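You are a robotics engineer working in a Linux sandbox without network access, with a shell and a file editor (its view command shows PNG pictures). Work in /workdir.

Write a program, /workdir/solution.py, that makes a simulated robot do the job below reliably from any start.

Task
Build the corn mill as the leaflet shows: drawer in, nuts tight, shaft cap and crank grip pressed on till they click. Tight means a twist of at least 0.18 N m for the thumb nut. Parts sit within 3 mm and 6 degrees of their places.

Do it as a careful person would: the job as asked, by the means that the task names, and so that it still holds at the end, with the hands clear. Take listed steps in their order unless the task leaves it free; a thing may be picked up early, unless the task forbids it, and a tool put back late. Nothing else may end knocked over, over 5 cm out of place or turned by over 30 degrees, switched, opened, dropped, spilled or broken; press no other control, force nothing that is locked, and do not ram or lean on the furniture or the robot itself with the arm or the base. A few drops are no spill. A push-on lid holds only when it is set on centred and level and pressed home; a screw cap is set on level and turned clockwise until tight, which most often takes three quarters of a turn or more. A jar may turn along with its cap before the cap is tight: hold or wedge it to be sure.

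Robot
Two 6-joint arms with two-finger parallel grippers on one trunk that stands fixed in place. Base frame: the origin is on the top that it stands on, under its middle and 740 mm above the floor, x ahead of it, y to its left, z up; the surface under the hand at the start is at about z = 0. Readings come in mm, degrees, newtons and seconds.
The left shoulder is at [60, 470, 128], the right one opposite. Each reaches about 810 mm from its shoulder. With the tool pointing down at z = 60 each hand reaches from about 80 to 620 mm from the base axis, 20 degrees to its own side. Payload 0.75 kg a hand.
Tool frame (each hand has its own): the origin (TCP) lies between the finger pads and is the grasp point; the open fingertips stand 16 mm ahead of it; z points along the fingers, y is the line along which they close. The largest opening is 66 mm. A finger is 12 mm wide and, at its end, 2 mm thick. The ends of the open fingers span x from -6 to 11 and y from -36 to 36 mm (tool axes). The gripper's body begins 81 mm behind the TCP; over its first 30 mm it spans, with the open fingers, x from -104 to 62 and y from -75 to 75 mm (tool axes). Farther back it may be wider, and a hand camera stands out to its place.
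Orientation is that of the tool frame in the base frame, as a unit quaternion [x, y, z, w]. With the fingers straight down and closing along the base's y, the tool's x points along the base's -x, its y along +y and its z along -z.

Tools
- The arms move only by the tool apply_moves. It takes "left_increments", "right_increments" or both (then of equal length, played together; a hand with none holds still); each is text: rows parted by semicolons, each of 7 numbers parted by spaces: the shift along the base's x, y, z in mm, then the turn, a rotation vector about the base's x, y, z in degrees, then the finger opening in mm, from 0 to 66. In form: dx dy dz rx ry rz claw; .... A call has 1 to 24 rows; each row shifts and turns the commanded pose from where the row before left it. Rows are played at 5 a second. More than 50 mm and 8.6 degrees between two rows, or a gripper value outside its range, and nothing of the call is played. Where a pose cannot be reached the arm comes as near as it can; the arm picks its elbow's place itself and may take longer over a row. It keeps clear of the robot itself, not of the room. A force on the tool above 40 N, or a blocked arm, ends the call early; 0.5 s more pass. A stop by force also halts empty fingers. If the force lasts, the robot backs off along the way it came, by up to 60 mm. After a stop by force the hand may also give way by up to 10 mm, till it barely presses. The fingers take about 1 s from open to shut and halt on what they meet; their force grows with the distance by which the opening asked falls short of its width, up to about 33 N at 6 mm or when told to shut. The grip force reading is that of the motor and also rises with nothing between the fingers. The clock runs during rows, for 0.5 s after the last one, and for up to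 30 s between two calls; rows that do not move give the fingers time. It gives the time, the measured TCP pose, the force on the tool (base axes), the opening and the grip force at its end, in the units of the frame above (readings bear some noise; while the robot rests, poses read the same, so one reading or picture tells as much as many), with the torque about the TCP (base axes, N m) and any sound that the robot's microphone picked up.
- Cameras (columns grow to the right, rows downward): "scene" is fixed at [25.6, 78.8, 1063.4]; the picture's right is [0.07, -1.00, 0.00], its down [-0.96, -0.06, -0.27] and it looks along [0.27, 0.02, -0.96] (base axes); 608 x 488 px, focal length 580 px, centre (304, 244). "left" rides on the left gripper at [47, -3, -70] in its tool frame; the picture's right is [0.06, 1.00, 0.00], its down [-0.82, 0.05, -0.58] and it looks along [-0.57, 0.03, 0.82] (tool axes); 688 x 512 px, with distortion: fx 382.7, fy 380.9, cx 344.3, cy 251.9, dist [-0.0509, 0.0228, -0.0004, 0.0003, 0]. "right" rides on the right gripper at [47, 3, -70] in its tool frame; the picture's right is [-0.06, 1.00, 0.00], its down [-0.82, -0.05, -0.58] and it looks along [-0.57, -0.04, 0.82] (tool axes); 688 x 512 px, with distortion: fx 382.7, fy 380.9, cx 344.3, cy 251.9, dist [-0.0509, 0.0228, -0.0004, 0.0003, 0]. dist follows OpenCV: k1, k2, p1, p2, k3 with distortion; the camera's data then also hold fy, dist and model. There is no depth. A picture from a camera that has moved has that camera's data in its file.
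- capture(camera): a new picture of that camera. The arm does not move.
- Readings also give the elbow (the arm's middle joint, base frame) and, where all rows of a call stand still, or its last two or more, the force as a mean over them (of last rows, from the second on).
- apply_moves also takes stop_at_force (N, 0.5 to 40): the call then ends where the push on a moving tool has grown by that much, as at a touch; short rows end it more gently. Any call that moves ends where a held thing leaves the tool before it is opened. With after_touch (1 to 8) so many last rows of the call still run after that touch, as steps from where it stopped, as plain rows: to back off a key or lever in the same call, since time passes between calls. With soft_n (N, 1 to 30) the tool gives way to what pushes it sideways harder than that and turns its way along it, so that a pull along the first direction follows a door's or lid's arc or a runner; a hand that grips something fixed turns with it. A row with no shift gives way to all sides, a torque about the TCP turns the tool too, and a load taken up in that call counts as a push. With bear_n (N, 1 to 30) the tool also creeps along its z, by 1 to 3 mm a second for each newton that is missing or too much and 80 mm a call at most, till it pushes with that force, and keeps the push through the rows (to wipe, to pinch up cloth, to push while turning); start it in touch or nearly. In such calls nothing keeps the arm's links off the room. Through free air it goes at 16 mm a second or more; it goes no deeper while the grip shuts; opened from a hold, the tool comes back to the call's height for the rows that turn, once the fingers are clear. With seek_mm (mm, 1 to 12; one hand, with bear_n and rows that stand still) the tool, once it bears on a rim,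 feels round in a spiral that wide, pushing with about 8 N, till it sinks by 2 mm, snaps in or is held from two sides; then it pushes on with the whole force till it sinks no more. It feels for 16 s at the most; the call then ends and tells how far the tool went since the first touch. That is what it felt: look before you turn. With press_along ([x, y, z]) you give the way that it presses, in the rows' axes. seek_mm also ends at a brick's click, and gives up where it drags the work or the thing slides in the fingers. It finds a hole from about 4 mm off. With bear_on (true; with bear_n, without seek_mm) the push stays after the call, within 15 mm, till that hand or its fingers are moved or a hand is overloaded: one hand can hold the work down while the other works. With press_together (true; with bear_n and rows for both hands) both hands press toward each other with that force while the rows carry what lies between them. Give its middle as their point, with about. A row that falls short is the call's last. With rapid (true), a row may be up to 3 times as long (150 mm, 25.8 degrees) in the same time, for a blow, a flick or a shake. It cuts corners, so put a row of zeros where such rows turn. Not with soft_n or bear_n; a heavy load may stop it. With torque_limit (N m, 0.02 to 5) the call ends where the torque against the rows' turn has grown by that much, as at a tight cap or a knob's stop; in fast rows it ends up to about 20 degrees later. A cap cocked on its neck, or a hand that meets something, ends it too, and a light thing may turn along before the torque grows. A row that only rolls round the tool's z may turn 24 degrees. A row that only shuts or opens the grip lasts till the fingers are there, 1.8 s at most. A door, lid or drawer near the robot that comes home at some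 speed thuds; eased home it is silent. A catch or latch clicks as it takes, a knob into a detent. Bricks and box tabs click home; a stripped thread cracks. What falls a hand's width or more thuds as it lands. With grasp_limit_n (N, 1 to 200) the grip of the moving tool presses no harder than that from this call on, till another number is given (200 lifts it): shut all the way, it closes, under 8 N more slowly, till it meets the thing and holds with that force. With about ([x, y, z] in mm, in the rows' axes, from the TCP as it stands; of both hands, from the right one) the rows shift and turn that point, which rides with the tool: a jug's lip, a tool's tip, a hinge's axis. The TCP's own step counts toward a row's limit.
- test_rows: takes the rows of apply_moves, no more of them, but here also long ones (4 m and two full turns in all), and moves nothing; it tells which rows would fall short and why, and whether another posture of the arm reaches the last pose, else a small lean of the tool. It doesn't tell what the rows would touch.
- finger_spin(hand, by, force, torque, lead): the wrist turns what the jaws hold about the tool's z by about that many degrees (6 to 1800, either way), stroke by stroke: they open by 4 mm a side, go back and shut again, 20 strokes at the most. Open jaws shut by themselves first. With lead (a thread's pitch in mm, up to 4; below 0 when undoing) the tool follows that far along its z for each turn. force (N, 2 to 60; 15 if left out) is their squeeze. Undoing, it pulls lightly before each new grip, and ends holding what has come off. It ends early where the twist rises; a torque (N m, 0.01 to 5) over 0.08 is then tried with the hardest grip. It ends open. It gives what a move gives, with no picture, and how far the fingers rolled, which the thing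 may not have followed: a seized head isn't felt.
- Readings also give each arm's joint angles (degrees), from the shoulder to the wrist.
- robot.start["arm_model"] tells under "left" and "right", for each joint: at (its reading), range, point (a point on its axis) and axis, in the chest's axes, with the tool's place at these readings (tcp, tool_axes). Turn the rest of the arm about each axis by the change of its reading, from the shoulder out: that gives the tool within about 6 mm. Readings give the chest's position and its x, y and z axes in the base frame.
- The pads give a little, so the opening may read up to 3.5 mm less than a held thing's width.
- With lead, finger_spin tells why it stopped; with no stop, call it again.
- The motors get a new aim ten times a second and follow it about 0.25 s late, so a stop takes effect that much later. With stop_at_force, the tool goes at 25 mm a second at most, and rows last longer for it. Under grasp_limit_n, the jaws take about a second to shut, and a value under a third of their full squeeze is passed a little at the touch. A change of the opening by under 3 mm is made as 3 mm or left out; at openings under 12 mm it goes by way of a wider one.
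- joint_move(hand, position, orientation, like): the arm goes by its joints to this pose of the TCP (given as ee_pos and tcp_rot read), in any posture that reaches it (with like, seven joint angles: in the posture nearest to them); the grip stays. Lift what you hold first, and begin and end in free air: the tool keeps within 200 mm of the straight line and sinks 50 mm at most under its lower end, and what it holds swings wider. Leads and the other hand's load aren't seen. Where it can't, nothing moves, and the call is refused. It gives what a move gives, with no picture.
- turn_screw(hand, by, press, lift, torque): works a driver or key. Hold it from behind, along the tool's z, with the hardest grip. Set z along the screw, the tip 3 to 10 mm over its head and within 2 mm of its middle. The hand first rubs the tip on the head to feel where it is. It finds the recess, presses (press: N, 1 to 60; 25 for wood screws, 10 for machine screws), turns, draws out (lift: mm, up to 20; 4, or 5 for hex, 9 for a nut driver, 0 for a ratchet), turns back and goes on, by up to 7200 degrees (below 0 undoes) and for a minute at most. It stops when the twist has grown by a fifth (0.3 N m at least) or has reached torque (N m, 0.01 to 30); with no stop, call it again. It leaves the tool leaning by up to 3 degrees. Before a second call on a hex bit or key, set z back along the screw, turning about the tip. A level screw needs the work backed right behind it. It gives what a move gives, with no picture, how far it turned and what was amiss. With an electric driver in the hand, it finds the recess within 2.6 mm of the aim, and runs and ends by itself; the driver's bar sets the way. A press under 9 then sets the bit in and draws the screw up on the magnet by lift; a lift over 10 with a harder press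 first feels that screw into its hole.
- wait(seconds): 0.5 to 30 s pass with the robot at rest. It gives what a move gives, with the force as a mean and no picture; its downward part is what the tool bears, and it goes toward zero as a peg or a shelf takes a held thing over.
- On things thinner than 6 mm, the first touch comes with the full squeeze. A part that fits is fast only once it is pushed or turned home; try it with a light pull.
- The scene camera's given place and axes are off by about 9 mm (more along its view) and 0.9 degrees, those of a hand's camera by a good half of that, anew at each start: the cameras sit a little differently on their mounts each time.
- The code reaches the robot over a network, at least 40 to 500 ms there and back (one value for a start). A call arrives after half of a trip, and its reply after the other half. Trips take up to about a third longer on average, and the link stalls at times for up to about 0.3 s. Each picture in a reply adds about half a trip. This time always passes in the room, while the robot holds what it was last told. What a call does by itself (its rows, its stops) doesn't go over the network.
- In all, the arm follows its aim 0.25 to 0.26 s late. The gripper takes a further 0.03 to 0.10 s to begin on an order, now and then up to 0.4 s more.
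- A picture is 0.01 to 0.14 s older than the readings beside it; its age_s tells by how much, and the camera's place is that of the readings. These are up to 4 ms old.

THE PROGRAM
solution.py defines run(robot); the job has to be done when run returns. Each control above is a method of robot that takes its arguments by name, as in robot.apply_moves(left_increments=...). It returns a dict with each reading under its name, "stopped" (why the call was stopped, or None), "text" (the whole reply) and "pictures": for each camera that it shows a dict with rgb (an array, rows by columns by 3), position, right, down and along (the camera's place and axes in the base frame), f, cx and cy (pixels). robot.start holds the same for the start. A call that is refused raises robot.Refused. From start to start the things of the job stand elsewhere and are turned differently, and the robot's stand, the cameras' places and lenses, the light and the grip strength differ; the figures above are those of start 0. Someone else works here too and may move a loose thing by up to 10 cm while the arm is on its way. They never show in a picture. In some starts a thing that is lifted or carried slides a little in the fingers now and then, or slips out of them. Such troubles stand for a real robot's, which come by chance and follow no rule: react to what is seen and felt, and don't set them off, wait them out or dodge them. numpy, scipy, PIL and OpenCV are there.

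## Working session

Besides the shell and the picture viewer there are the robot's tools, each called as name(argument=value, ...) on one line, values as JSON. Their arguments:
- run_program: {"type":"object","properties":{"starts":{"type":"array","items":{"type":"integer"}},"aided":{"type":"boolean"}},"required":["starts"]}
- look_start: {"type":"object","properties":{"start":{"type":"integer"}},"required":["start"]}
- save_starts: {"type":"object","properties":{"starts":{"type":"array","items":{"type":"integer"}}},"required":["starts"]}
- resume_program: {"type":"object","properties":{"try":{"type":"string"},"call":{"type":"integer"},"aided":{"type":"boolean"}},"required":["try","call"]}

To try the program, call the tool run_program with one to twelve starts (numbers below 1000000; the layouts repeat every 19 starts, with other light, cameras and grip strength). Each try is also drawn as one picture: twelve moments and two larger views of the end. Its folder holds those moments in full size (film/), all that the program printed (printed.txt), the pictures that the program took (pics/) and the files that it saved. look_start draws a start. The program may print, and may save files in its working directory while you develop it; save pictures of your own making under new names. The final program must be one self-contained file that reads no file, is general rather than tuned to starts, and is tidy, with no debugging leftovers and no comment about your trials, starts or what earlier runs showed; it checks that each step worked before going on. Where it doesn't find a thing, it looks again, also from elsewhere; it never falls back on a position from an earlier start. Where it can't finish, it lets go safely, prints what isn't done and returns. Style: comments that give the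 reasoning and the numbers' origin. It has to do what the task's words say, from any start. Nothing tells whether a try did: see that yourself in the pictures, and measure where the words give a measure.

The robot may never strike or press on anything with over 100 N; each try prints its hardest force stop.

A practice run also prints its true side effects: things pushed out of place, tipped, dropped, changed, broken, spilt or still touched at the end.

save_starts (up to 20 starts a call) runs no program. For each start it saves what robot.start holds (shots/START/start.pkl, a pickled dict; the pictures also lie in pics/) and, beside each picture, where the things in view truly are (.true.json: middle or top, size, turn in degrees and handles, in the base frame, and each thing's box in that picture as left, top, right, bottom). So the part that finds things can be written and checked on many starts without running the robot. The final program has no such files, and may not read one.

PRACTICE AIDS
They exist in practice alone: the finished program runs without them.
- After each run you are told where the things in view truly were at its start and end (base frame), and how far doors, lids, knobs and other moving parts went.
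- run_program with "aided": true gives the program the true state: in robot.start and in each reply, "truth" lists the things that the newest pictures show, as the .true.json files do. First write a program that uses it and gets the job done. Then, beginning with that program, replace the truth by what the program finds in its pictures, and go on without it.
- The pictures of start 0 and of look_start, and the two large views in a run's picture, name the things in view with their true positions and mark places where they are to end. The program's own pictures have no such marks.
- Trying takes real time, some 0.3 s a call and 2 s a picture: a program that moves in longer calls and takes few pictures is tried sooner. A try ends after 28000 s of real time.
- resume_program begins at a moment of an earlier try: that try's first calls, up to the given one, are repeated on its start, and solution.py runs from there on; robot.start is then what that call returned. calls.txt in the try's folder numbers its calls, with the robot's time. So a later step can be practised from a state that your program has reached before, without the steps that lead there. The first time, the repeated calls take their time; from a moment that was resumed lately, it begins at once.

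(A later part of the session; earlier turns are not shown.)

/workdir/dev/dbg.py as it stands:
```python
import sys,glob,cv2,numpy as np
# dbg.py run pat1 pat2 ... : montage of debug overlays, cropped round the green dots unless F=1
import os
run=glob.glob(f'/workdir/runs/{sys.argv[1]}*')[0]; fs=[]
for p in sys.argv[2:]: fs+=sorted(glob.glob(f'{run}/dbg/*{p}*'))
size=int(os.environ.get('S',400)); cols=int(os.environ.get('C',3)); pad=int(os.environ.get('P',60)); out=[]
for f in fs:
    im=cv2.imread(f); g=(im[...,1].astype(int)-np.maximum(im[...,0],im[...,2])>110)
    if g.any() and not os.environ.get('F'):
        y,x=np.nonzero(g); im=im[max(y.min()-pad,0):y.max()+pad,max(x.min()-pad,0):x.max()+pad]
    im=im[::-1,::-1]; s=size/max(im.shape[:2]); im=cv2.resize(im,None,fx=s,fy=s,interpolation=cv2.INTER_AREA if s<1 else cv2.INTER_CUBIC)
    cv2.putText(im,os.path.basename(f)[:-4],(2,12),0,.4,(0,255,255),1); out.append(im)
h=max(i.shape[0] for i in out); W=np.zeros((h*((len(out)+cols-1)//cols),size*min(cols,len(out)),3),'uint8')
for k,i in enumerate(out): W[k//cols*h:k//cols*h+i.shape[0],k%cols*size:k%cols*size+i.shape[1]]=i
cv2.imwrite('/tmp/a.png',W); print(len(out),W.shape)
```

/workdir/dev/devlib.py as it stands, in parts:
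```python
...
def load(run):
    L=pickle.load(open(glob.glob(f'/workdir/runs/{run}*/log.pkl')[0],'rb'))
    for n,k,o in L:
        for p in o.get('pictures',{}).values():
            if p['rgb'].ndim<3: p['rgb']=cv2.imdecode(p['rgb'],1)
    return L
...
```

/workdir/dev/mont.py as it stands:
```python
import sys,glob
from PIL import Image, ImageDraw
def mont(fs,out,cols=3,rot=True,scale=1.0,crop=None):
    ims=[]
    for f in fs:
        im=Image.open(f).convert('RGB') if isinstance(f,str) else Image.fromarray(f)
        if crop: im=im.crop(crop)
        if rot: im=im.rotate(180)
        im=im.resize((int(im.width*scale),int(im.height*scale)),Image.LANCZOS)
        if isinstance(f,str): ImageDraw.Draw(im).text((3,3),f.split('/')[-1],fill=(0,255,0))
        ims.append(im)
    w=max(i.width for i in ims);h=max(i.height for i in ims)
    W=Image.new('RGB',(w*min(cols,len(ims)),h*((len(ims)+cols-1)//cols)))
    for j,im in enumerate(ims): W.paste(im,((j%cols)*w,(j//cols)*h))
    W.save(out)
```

View /tmp/a.png

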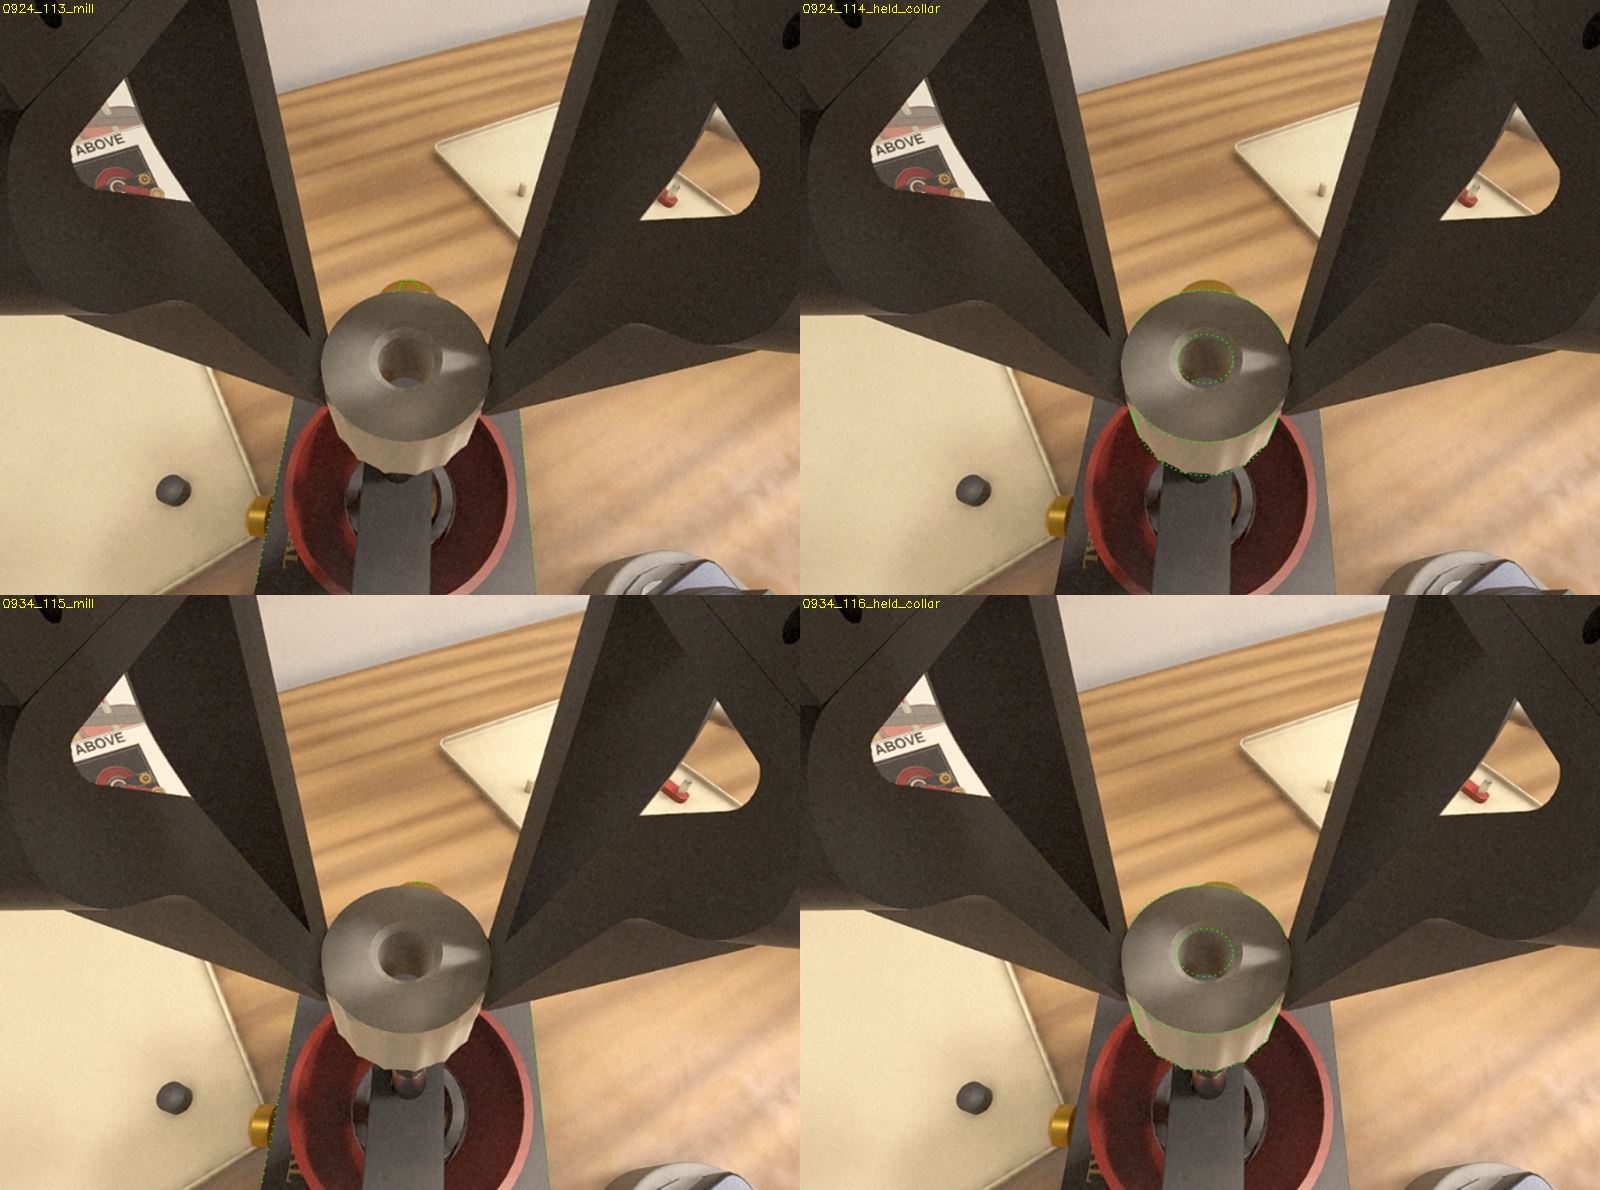

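```bash
cd /workdir && sed -n '/STEP 10/,/^746/p' runs/030_start72/notes.txt | grep -B30 "^746" | tail -24 | cut -c1-130; cat > /tmp/t.py <<'EOF'
import sys; sys.path.insert(0,'/workdir/dev')
from devlib import *
L=load('030_start72')
for i in range(742,766):
    n,k,o=L[i]
    print(i,n,np.round(o['left_ee_pos'],1),np.round(o['left_force'],1),o['left_grip_width'],np.round(o['left_joint angles'],0),str(o['stopped'])[:30])
EOF
python3 /tmp/t.py; S=700 C=2 F=1 python3 dev/dbg.py 030_start72 0746_.*mill 0746_ 0751_ 0764_
```

```text
647 aim [0.5 -0.1 1.3 -0.3 -0.1 -0.0] [182.6 187.5] 0.47
649 stroke -166.30 False 24.00
654 mill 0.83 147 [3.1 4.3 0.0 0.0 -0.1 3.4]
659 aim [0.1 0.4 0.8 -0.0 0.1 0.0] [184.1 189.2] 2.19
661 stopped stopped in row 13 (left hand): the torque grew by the amount asked; the commanded pose is now the measured one 16.20 [
661 stroke -62.70 True 16.20
662 stopped stopped in row 2 (left hand): the held thing left the tool; the commanded pose is now the measured one 0.00 [1.6 -2.1 
666 mill 0.86 158 [4.5 3.3 -0.0 0.1 -0.1 2.0]
672 aim [0.3 -0.7 -1.2 -0.1 0.1 0.0] [185.5 188.3] 0.79
689 tight [32.0 27.0 26.0 21.0 15.0 15.0 16.0 13.0 6.0 4.0 0.0 10.0 19.0 22.0 26.0 33.0] 24.00
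695 mill 0.82 155 [4.1 3.2 0.1 0.0 -0.1 2.0]
695 fitted thumb nut 0.95 88 [0.5 -0.0 -0.4 -0.1 0.6 -0.0]
695 == STATE 10 tighten the first nut 695 t 1056.70
695 ## STEP 11 tighten the second nut
699 sight thumb nut 0.87 90 [-1.5 1.3 -0.3 0.0 0.0 0.0] 0.91
709 held thumb nut 0.94 88 24.80 [-0.2 -0.1 0.2 -0.0 0.2 0.0]
713 put 2.57 [0.9 0.9 12.2]
720 sight thumb nut 0.95 91 [2.7 0.7 -0.2 0.0 0.0 0.0] 0.48
728 mill 0.92 160 [4.4 3.7 -0.5 -0.0 0.2 2.0]
728 held thumb nut 0.83 76 24.80 [-0.1 0.0 0.1 0.1 0.1 -0.0]
735 over [0.2 0.9 1.4 -0.2 -0.1 -0.1]
741 gate 184.00 [0.0 0.0] 0.10 [-1.7 1.4 5.9]
742 seat -0.09 [0.0 0.0] [0.3 -0.2 3.4]
746 mill 0.90 157 [4.2 3.8 -0.4 -0.0 0.2 2.0]
742 apply_moves [135.6 178.1 191.4] [ 0.3 -0.2  3.4] 24.0 [ 79. -12.   0. 110.  -5.  79.  78.] None
743 apply_moves [135.4 178.5 190.7] [ 0.8 -1.7 -5.8] 24.0 [ 79. -12.   0. 110.  -6.  79.  78.] None
744 apply_moves [135.4 178.5 190.9] [ 0.3 -3.5 -0.7] 35.9 [ 79. -12.   0. 110.  -6.  79.  78.] None
745 apply_moves [136.4 177.9 220.2] [ 0.  -0.5 -5.9] 35.9 [ 79. -12.   0. 105.  -5.  85.  78.] None
4 (1042, 1400, 3)Traceback (most recent call last):
  File "/tmp/t.py", line 6, in <module>
    print(i,n,np.round(o['left_ee_pos'],1),np.round(o['left_force'],1),o['left_grip_width'],np.round(o['left_joint angles'],0),str(o['stopped'])[:30])
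                       ~^^^^^^^^^^^^^^^
KeyError: 'left_ee_pos'
```

View /tmp/a.png

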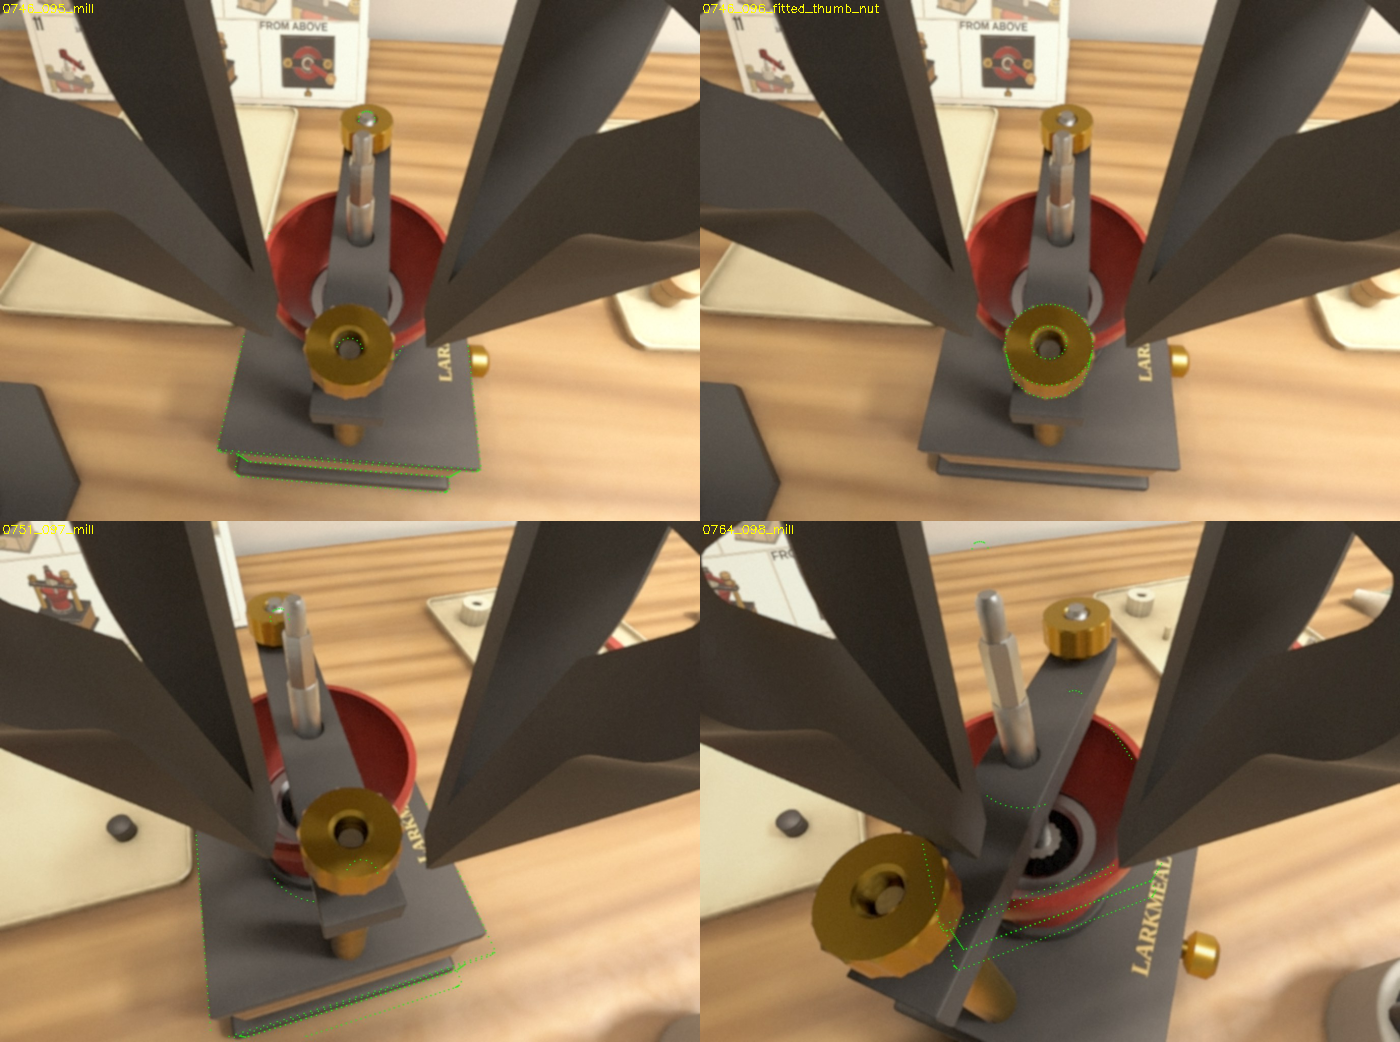

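```bash
cd /workdir && sed -n 88,233p src/30_view.py; sed -n 1,108p src/60_survey.py
```

```text
        pixels = np.c_[u, v][::1 + len(u) // 400]
        if not len(pixels):
            return pixels
        return pixels[shape.at(place).blocks(np.tile(self.eye, (len(pixels), 1)), self.rays(pixels))]

    def outline(self, shape, place, behind=(), spacing=5.0, framed=True):
        """The edges of a shape that this picture should show: points, directions and weights."""
        eye = carry(inverse(place), self.eye)
        points, runs, weights = shape.edges(eye, spacing * np.linalg.norm(eye) / self.focal[0])
        keep = (weights > 0) & (self.shows(self.project(carry(place, points))) | (not framed))
        points, runs, weights = points[keep], runs[keep], weights[keep]
        keep = ~shape.blocks(points, unit(eye - points))
        world = carry(place, points)
        for other in behind:
            keep &= ~other.blocks(world, unit(self.eye - world))
        return points[keep], runs[keep], weights[keep]

    def trace(self, points, runs):
        """Pixels of edge points, the edges' normals there, and how many pixels a mm of edge takes."""
        pixels = self.project(points)
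        along = (self.project(points + 0.1 * runs) - pixels) * 10
        return pixels, unit(along)[..., ::-1] * (1, -1), np.linalg.norm(along, axis=-1)

    def edges_near(self, pixels, normals, reach):
        """How far along each normal the best edge lies, and its contrast (0 where there is none)."""
        s = np.arange(-reach - 1.0, reach + 1.25, 0.5)
        line = pixels[:, None] + s[:, None] * normals[:, None]
        across = normals[:, None, ::-1] * (1, -1)
        colour = sum(cv2.remap(self.smooth, (line + k * across).astype(np.float32), None, cv2.INTER_LINEAR)
                     for k in (-1.5, 0, 1.5)) / 3
        change = np.linalg.norm(colour[:, 2:] - colour[:, :-2], axis=2)
        contrast = (change / (np.linalg.norm(colour[:, 1:-1], axis=2) + 40))[:, 1:-1]
        before, here, after = change[:, :-2], change[:, 1:-1], change[:, 2:]
        peaks = (here >= before) & (here > after) & self.shows(line[:, 2:-2], 1)
        merit = peaks * np.sqrt(contrast) * np.exp(-0.5 * (s[2:-2] / (0.6 * reach)) ** 2)
        k = np.arange(len(pixels)), merit.argmax(axis=1)
        fine = 0.25 * (before[k] - after[k]) / np.minimum(before[k] - 2 * here[k] + after[k], -1e-6)
        return s[2:-2][k[1]] + np.clip(fine, -0.25, 0.25), contrast[k] * peaks[k]

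    def agreement(self, points, runs, weights, blur=1.5, least=0.5):
        """How well edges lie on the picture's; `points` may hold many nearby trial places at once."""
        pixels, (nx, ny) = self.project(points), self.trace(points if points.ndim == 2 else points.mean(axis=0), runs)[1].T
        seen, slant = self.shows(pixels) * weights, self.read(self.slant(blur), pixels)
        match = slant[..., 0] * (nx * nx - ny * ny) + slant[..., 1] * 2 * nx * ny
        return (match * seen).sum(axis=-1) / np.maximum(seen.sum(axis=-1), least * weights.sum() + 1e-9)


class Fit:
    """A shape's pose as found in pictures, the share of its edges that were there, how many
    edge points that was, what they tell about the pose (an inverse covariance), and the share
    among the edges that run in the least well met direction."""

    def __init__(self, place, share=0.0, count=0, known=None, least=0.0):
        self.place, self.share, self.count, self.known, self.least = place, share, count, known, least


def fit(views, shape, guess, doubt, behind=(), reaches=(8, 5, 3, 2, 2), start=None, spacing=4.0, size_doubt=0.0):
    """Move a shape till its edges lie on those of the pictures. doubt is how far the guess may be
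    off: along x, y, z and about them, or a whole covariance."""
    doubt = np.asarray(doubt, float)
    prior = np.linalg.inv(doubt) if doubt.ndim == 2 else np.diag(doubt ** -2)
    result = Fit(guess if start is None else start)
    for reach in reaches:
        found = []
        for view in views:
            points, runs, weights = view.outline(shape, result.place, behind, spacing)
            if len(points) < 4:
                continue
            pixels, normals, size = view.trace(carry(result.place, points), runs @ result.place[:3, :3].T)
            # Close by, a shape is not true to a pixel; there misses are counted in half millimetres.
            zoom = np.clip(np.median(size) / 2, 1, 2.2)
            offset, contrast = view.edges_near(pixels, normals, round(reach * zoom))
            # An edge seen nearly end on has its points crowded together.
            weights = weights * np.minimum(size / (np.median(size) + 1e-9), 1)
            found.append((view, points, pixels + offset[:, None] * normals, normals / zoom, weights,
                          np.clip((contrast - 0.02) / 0.06, 0, 1)))
        if not found:
            return Fit(result.place)
        normals, weights, clear = (np.concatenate([f[k] for f in found]) for k in (3, 4, 5))

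        def misses(place):
            return np.concatenate([((v.project(carry(place, p)) - at) * n).sum(axis=1) for v, p, at, n, _, _ in found])

        place = result.place
        for _ in range(3):
            miss = misses(place)
            slope = np.column_stack([(misses(nudged(place, 0.02 * e)) - miss) / 0.02 for e in np.eye(6)])
            # Neighbouring edge points err alike, so each counts as good to 1.5 pixels only.
            trust = weights * clear / (1 + (miss / (0.3 * reach)) ** 2) ** 2 / 1.5 ** 2
            known, pull = slope.T @ (slope * trust[:, None]), slope.T @ (trust * miss)
            if len(views) == 1:
                # A thing that is a little smaller than its shape would seem farther away.
                farther = np.r_[(place[:3, 3] - views[0].eye) * size_doubt, 0, 0, 0]
                taken = np.outer(known @ farther, farther) / (1 + farther @ known @ farther)
                known, pull = known - taken @ known, pull - taken @ pull
            step = np.linalg.solve(known + prior, -pull - prior @ gap(place, guess))
            place = nudged(place, step)
        met = weights * (clear > 0.3) * (np.abs(misses(place)) < 1.1)
        part, whole = (normals.T @ (normals * w[:, None]) for w in (met, weights + 1e-6))
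        least = np.linalg.eigvals(np.linalg.solve(whole + 1e-6 * np.eye(2), part)).real.min()
        result = Fit(place, met.sum() / (weights.sum() + 1e-9), int(met.sum()), known, least)
    return result


def slide(view, shape, guess, reach, behind=(), yaws=(0,), blur=1.5):
    """The best place for a shape within `reach` mm across the line of sight, and its agreement."""
    sight = guess[:3, 3] - view.eye
    step = 1.3 * blur * np.linalg.norm(sight) / view.focal[0]
    a = unit(np.cross(sight, view.place[:3, 1]))
    grid = np.arange(-int(reach / step), int(reach / step) + 1) * step
    shifts = (grid[:, None, None] * a + grid[None, :, None] * unit(np.cross(sight, a))).reshape(-1, 3)
    best = (guess, -1.0)
    for yaw in yaws:
        place = nudged(guess, np.array([0, 0, 0, 0, 0, yaw], float))
        points, runs, weights = view.outline(shape, place, behind, 7.0)
        if len(points) < 6:
            continue
        score = view.agreement(carry(place, points) + shifts[:, None], runs @ place[:3, :3].T, weights, blur, 0.8)
        k = (score * (1 - 0.12 * (shifts ** 2).sum(axis=1) / reach ** 2)).argmax()
        if score[k] > best[1]:
            best = (shifted(place, shifts[k]), float(score[k]))
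    return best


def fingers(width):
    """The edges of the two fingers that a hand camera sees against the room (tool frame)."""
    lines = []
    for side in (-1, 1):
        def spot(x, y, z):
            return x, side * (y + width / 2), z
        lines += [Line([spot(8.8, -0.1, 16), spot(-1.1, -0.1, 16)], (1, 0, -1)),
                  Line([spot(-1.1, -0.1, 16), spot(-18.0, 4.64, -30.3)], (1, 0, -1)),
                  Line([spot(8.8, 1.9, 16), spot(16.1, 17.8, -20.3)], (1, 0, -1))]
    return Shape(lines)


def hide_fingers(view, tool, width):
    rim = np.array([(8.8, -0.1, 16), (8.8, 1.9, 16), (16.1, 17.8, -20.3), (22.4, 19, -40), (24, 50, -40)])
    back = np.array([(-28, 7.5, -58), (-18.0, 4.64, -30.3), (-1.1, -0.1, 16)])
    mask = np.zeros(view.hidden.shape, np.uint8)
    for side in (-1, 1):
        a, b = (view.project(carry(tool, (p + (0, width / 2, 0)) * (1, side, 1))) for p in (rim, back))
        corners = [(344 + side * 2000, a[-1, 1]), (344 + side * 2000, 2000), (b[0, 0], 2000)]
        cv2.fillPoly(mask, [np.rint(np.vstack([a, corners, b])).astype(np.int32)], 1)
    view.hidden = cv2.dilate(mask, np.ones((7, 7), np.uint8)) > 0



# ------------------------------------------------------------------------------------ calibration

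# How far the readings may be off: the six joints (degrees), then the camera's place on the hand.
ERROR_DOUBT = np.array([1.5, 0.8, 1.0, 4.0, 2.0, 3.5, 1.5, 1.0, 1.5, 0.5, 0.5, 0.6])
# What is left of a hand's pose error once those are known (play and flex), mm and degrees.
LEFT_OVER = np.array([0.4, 0.4, 0.4, 0.1, 0.1, 0.1])


def lever(arm):
    """How a step of a rigid thing at one point shows at another, `arm` away."""
    M = np.eye(6)
    M[:3, 3:] = -np.radians(np.cross(np.eye(3), arm))
    return M


class Mark:
    """A thing that stands still on a level top, at a known height, and serves as a landmark."""

    def __init__(self, place, height=0.0):
        self.place, self.height = place, height


class Survey:
    """Finds the arms' reading errors together with the landmarks' places: a landmark has to come
    out level, on the table and at one place from wherever either hand sees it."""

    def __init__(self, arms):
        self.arms, self.marks, self.sightings = list(arms), [], []
        self.doubt = np.diag(np.tile(ERROR_DOUBT, 2) ** 2)

    def slope(self, arm, q, point):
        """How something seen at a point moves with that arm's errors."""
        T, joints, _ = arm.chain.forward(q + arm.errors[:6])
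        return lever(point - T[:3, 3]) @ np.c_[joints, np.kron(np.eye(2), T[:3, :3])]

    def unsure(self, arm, point):
        """The covariance of the pose that this arm's camera would now give for a thing at point."""
        k = 12 * self.arms.index(arm)
        slope, move = self.slope(arm, arm.q, point), lever(point - arm.tool[:3, 3])
        return slope @ self.doubt[k:k + 12, k:k + 12] @ slope.T + move @ np.diag(LEFT_OVER ** 2) @ move.T

    def add(self, view, mark, found):
        if mark not in self.marks:
            self.marks.append(mark)
        move = lever(found.place[:3, 3] - view.tool[:3, 3])
        weight = np.linalg.inv(np.linalg.inv(found.known + 1e-6 * np.eye(6)) + move @ np.diag(LEFT_OVER ** 2) @ move.T)
        self.sightings.append((view.arm, view.q, inverse(view.tool) @ found.place, weight, mark))
        for _ in range(3):
            self.improve()

    def improve(self):
        size = 24 + 6 * len(self.marks)
        prior = np.r_[np.tile(ERROR_DOUBT, 2), np.tile([300, 300, 0.3, 0.08, 0.08, 300], len(self.marks))] ** -2.0
        now = np.concatenate([a.errors for a in self.arms] + [
            np.r_[0, 0, m.place[2, 3] - m.height, swing(UP, m.place[:3, 2])] for m in self.marks])
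        normal, pull = np.diag(prior), prior * now
        for arm, q, relative, weight, mark in self.sightings:
            seen = arm.truly(q) @ relative
            miss, slope = gap(seen, mark.place), np.zeros((6, size))
            a, m = 12 * self.arms.index(arm), 24 + 6 * self.marks.index(mark)
            slope[:, a:a + 12], slope[:, m:m + 6] = self.slope(arm, q, seen[:3, 3]), -np.eye(6)
            # A sighting that fits much worse than it should counts for less.
            weight = weight / max(1.0, np.sqrt(miss @ weight @ miss) / 4)
            normal += slope.T @ weight @ slope
            pull += slope.T @ weight @ miss
        self.doubt = np.linalg.inv(normal)
        step = -self.doubt @ pull
        for k, arm in enumerate(self.arms):
            arm.errors = arm.errors + step[12 * k:12 * k + 12]
        for k, mark in enumerate(self.marks):
            mark.place = nudged(mark.place, step[24 + 6 * k:30 + 6 * k])


def snap(arm):
    """A picture from a hand's camera, placed by that arm's corrected pose."""
    picture = arm.robot.capture(camera=arm.hand)["pictures"][arm.hand]
    if arm.mount is None:
        arm.mount = find_mount(arm, picture)
    view = View(picture, arm.tool @ arm.mount)
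    view.arm, view.q, view.tool = arm, arm.q, arm.tool
    hide_fingers(view, view.tool, arm.width)
    return view


def find_mount(arm, picture):
    """The camera's place on the hand, from where it sees the fingers. It is given least well
    along its view, so that depth is searched."""
    given = inverse(arm.read) @ View(picture).place
    view, shape = View(picture, given), fingers(arm.width)
    tries = [slide(view, shape, pose(at=given[:3, 2] * depth), 12, blur=2) for depth in range(-18, 19, 4)]
    found = fit([view], shape, np.eye(4), [6, 6, 6, 0.3, 0.3, 0.3], start=max(tries, key=lambda t: t[1])[0])
    return inverse(found.place) @ given


def lock_on(view, shape, core, guess, doubt, reach, behind=(), good=0.7):
    """Fit a big shape whose pose is known only roughly: first its core is slid over the picture,
    under a few leans, since the camera itself may lean by some degrees more than is read."""
    best = Fit(guess)
    for lean in ((0, 0), (4, 0), (-4, 0), (0, 4), (0, -4)):
        leaned = nudged(guess, np.r_[0, 0, 0, lean, 0], guess[:3, 3] + DECK * UP)
        start = slide(view, core, leaned, reach, behind, (-6, 0, 6), 2)[0]
        found = fit([view], shape, guess, doubt, behind, (12, 10, 8, 5, 3, 2), start, 7)
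        best = max(best, found, key=lambda f: f.share)
        if best.share > good:
            break
    return fit([view], shape, guess, doubt, behind, (3, 2), best.place)
```

```bash
cd /workdir && sed -n '/^class Shape/,$p' src/20_solids.py; for r in runs/030_*; do echo "$r $(sed -n '/STEP 14/,/STEP 15/p' $r/notes.txt | grep ' press [0-9]' | tail -1 | cut -c1-70) | $(sed -n '/STEP 15/,/STEP 16/p' $r/notes.txt | grep ' press [0-9]' | tail -1 | cut -c1-70)"; done
```

```text
class Shape:
    """A rigid set of solids. Another shape can be one of them, at a given place."""

    def __init__(self, solids, place=None, weight=1.0, hides=True):
        self.solids, self.weight, self.hides = list(solids), weight, hides
        self.place = np.eye(4) if place is None else place

    def at(self, place, weight=1.0):
        return Shape([self], place, weight)

    def edges(self, eye, step):
        eye = carry(inverse(self.place), eye)
        p, t, w = (np.concatenate(part) for part in zip(*(s.edges(eye, step) for s in self.solids)))
        return carry(self.place, p), t @ self.place[:3, :3].T, w * self.weight

    def blocks(self, points, rays):
        points, rays = carry(inverse(self.place), points), rays @ self.place[:3, :3]
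        return np.any([s.blocks(points, rays) for s in self.solids], axis=0) & self.hides

runs/030_start63 913 press 9 [-0.2 0.0 0.1] [2.3 -3.3 20.1] snap | 943 press 6 [-0.1 -0.6 -4.2] [3.4 -11.2 14.3] snap
runs/030_start64 1138 press 3 [-0.8 0.7 1.3] [-1.0 -2.5 15.7] snap | 1195 press 18 [-3.6 -1.7 -7.1] [-1.9 -5.9 22.3] snap
runs/030_start65 1184 press 12 [0.7 -1.3 -0.6] [0.4 -4.8 22.8] snap | 1240 press 15 [-1.6 -1.4 -7.5] [-0.3 -7.7 17.0] snap
runs/030_start66 1006 press 12 [-0.2 -1.0 0.1] [-0.3 -1.3 24.4] snap | 1069 press 24 [-2.4 -3.2 -9.2] [-1.2 -5.2 25.8] snap
runs/030_start67 1262 press 6 [0.1 -0.2 0.6] [0.0 -1.5 17.1] snap | 1321 press 18 [-2.9 0.5 -6.4] [-3.0 4.5 24.9] snap
runs/030_start68 1043 press 6 [-0.1 -0.7 -0.1] [1.8 -5.5 17.8] snap | 1104 press 12 [-0.8 -4.1 -4.6] [1.1 -5.3 12.8] snap
runs/030_start69  | 
runs/030_start70 1009 press 9 [0.8 -0.9 0.1] [2.2 -2.2 19.8] snap | 1063 press 15 [-0.3 -1.1 -5.5] [5.4 -11.9 19.0] snap
runs/030_start71 1079 press 6 [1.6 -1.8 0.7] [0.5 -1.4 18.5] snap | 1143 press 18 [0.8 -2.4 -7.5] [2.0 -4.7 18.3] snap
runs/030_start72 1030 press 9 [0.3 -1.3 -1.4] [0.0 -1.2 19.0] snap | 1089 press 21 [0.8 -2.6 -7.0] [1.8 -6.6 23.1] snap
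```

```bash
cd /workdir && grep -B2 -A5 "no longer\|not seen after" runs/030_start65/notes.txt | cut -c1-140; grep -h "no longer\|fingers closed" runs/02[0-9]_*/notes.txt | cut -d' ' -f2- | sort | uniq -c; ls runs/030_start69/ runs/030_start69/pics | head -60 | tr '\n' ' '
```

```text
76 turned 20.00
76 mill 0.32 114 [14.4 -0.3 -0.3 0.1 -0.1 -7.5]
76 TROUBLE the mill is not seen after sliding it
78 spot mill 0.92 331
80 spot mill 0.94 315
80 gold 0.03
82 spot mill 0.93 279
82 gold 0.15
--
418 put 2.83 [2.4 7.9 10.9]
424 sight pillar 0.24 21 [0.5 -14.3 0.0 0.0 -0.0 -0.0] 0.55
424 TROUBLE the pillar is no longer where it was
429 detect pillar False [22, 285, 1, 0] [-22, 277, 2, 89] [-26, 260, 5, 89]
433 detect pillar True [31, 285, 1, 0] [-26, 277, 2, 89] [-28, 259, 6, 89]
435 sight pillar 0.81 83 [-0.3 0.5 -0.0 -0.1 -0.1 -0.0] 0.80
448 mill 0.97 194 [0.0 0.1 -0.2 -0.0 0.0 -0.1]
448 held pillar 0.80 68 14.40 [-0.5 0.4 -0.1 -0.1 -0.4 -0.0]
--
888 ## STEP 12 set the collar on
891 sight collar 0.13 17 [13.0 15.0 0.0 -0.0 0.0 0.0] 1.00
891 TROUBLE the collar is no longer where it was
896 detect collar False [21, 437, -250, 0] [-8, 471, -327, 89] [-8, 427, -247, 89]
900 detect collar True [23, 437, -249, 0] [-14, 423, -246, 89] [-19, 427, -253, 89]
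902 sight collar 0.77 97 [-0.9 -0.6 -0.1 0.1 -0.0 -0.0] 0.95
912 held collar 0.87 104 32.80 [-0.2 -0.0 0.3 -0.0 -0.5 -0.0]
917 put -0.24 [-3.7 -6.7 5.5]
      1 CHEAT the collar is no longer where it was
      1 FAILED collar the collar is no longer where it was
      1 FAILED crank the crank is no longer where it was
     11 TROUBLE the collar is no longer where it was
      1 TROUBLE the crank is no longer where it was
      5 TROUBLE the drawer is no longer where it was
      1 TROUBLE the fingers closed to 0.0 mm on the spring
      1 TROUBLE the fingers closed to 15.1 mm on the crank grip
      2 TROUBLE the hopper is no longer where it was
      2 TROUBLE the ring burr is no longer where it was
      1 TROUBLE the spring is no longer where it lay
      5 TROUBLE the spring is no longer where it was
runs/030_start69/: calls.txt dbg exc.txt film film.png fits.pkl log.pkl notes.txt pics printed.txt solution.py state_43.pkl  runs/030_start69/pics: 000_left.json 000_left.png 000_right.json 000_right.png 000_scene.json 000_scene.png 004_left.json 004_left.png 006_left.json 006_left.png 009_left.json 009_left.png 011_left.json 011_left.png 014_left.json 014_left.png 018_right.json 018_right.png 020_right.json 020_right.png 023_right.json 023_right.png 027_left.json 027_left.png 030_right.json 030_right.png 033_right.json 033_right.png 035_right.json 035_right.png 038_right.json 038_right.png 040_right.json 040_right.png 044_left.json 044_left.png 046_left.json 046_left.png 049_left.json 049_left.png 051_left.json 051_left.png 054_left.json 054_left.png 057_left.json 
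```

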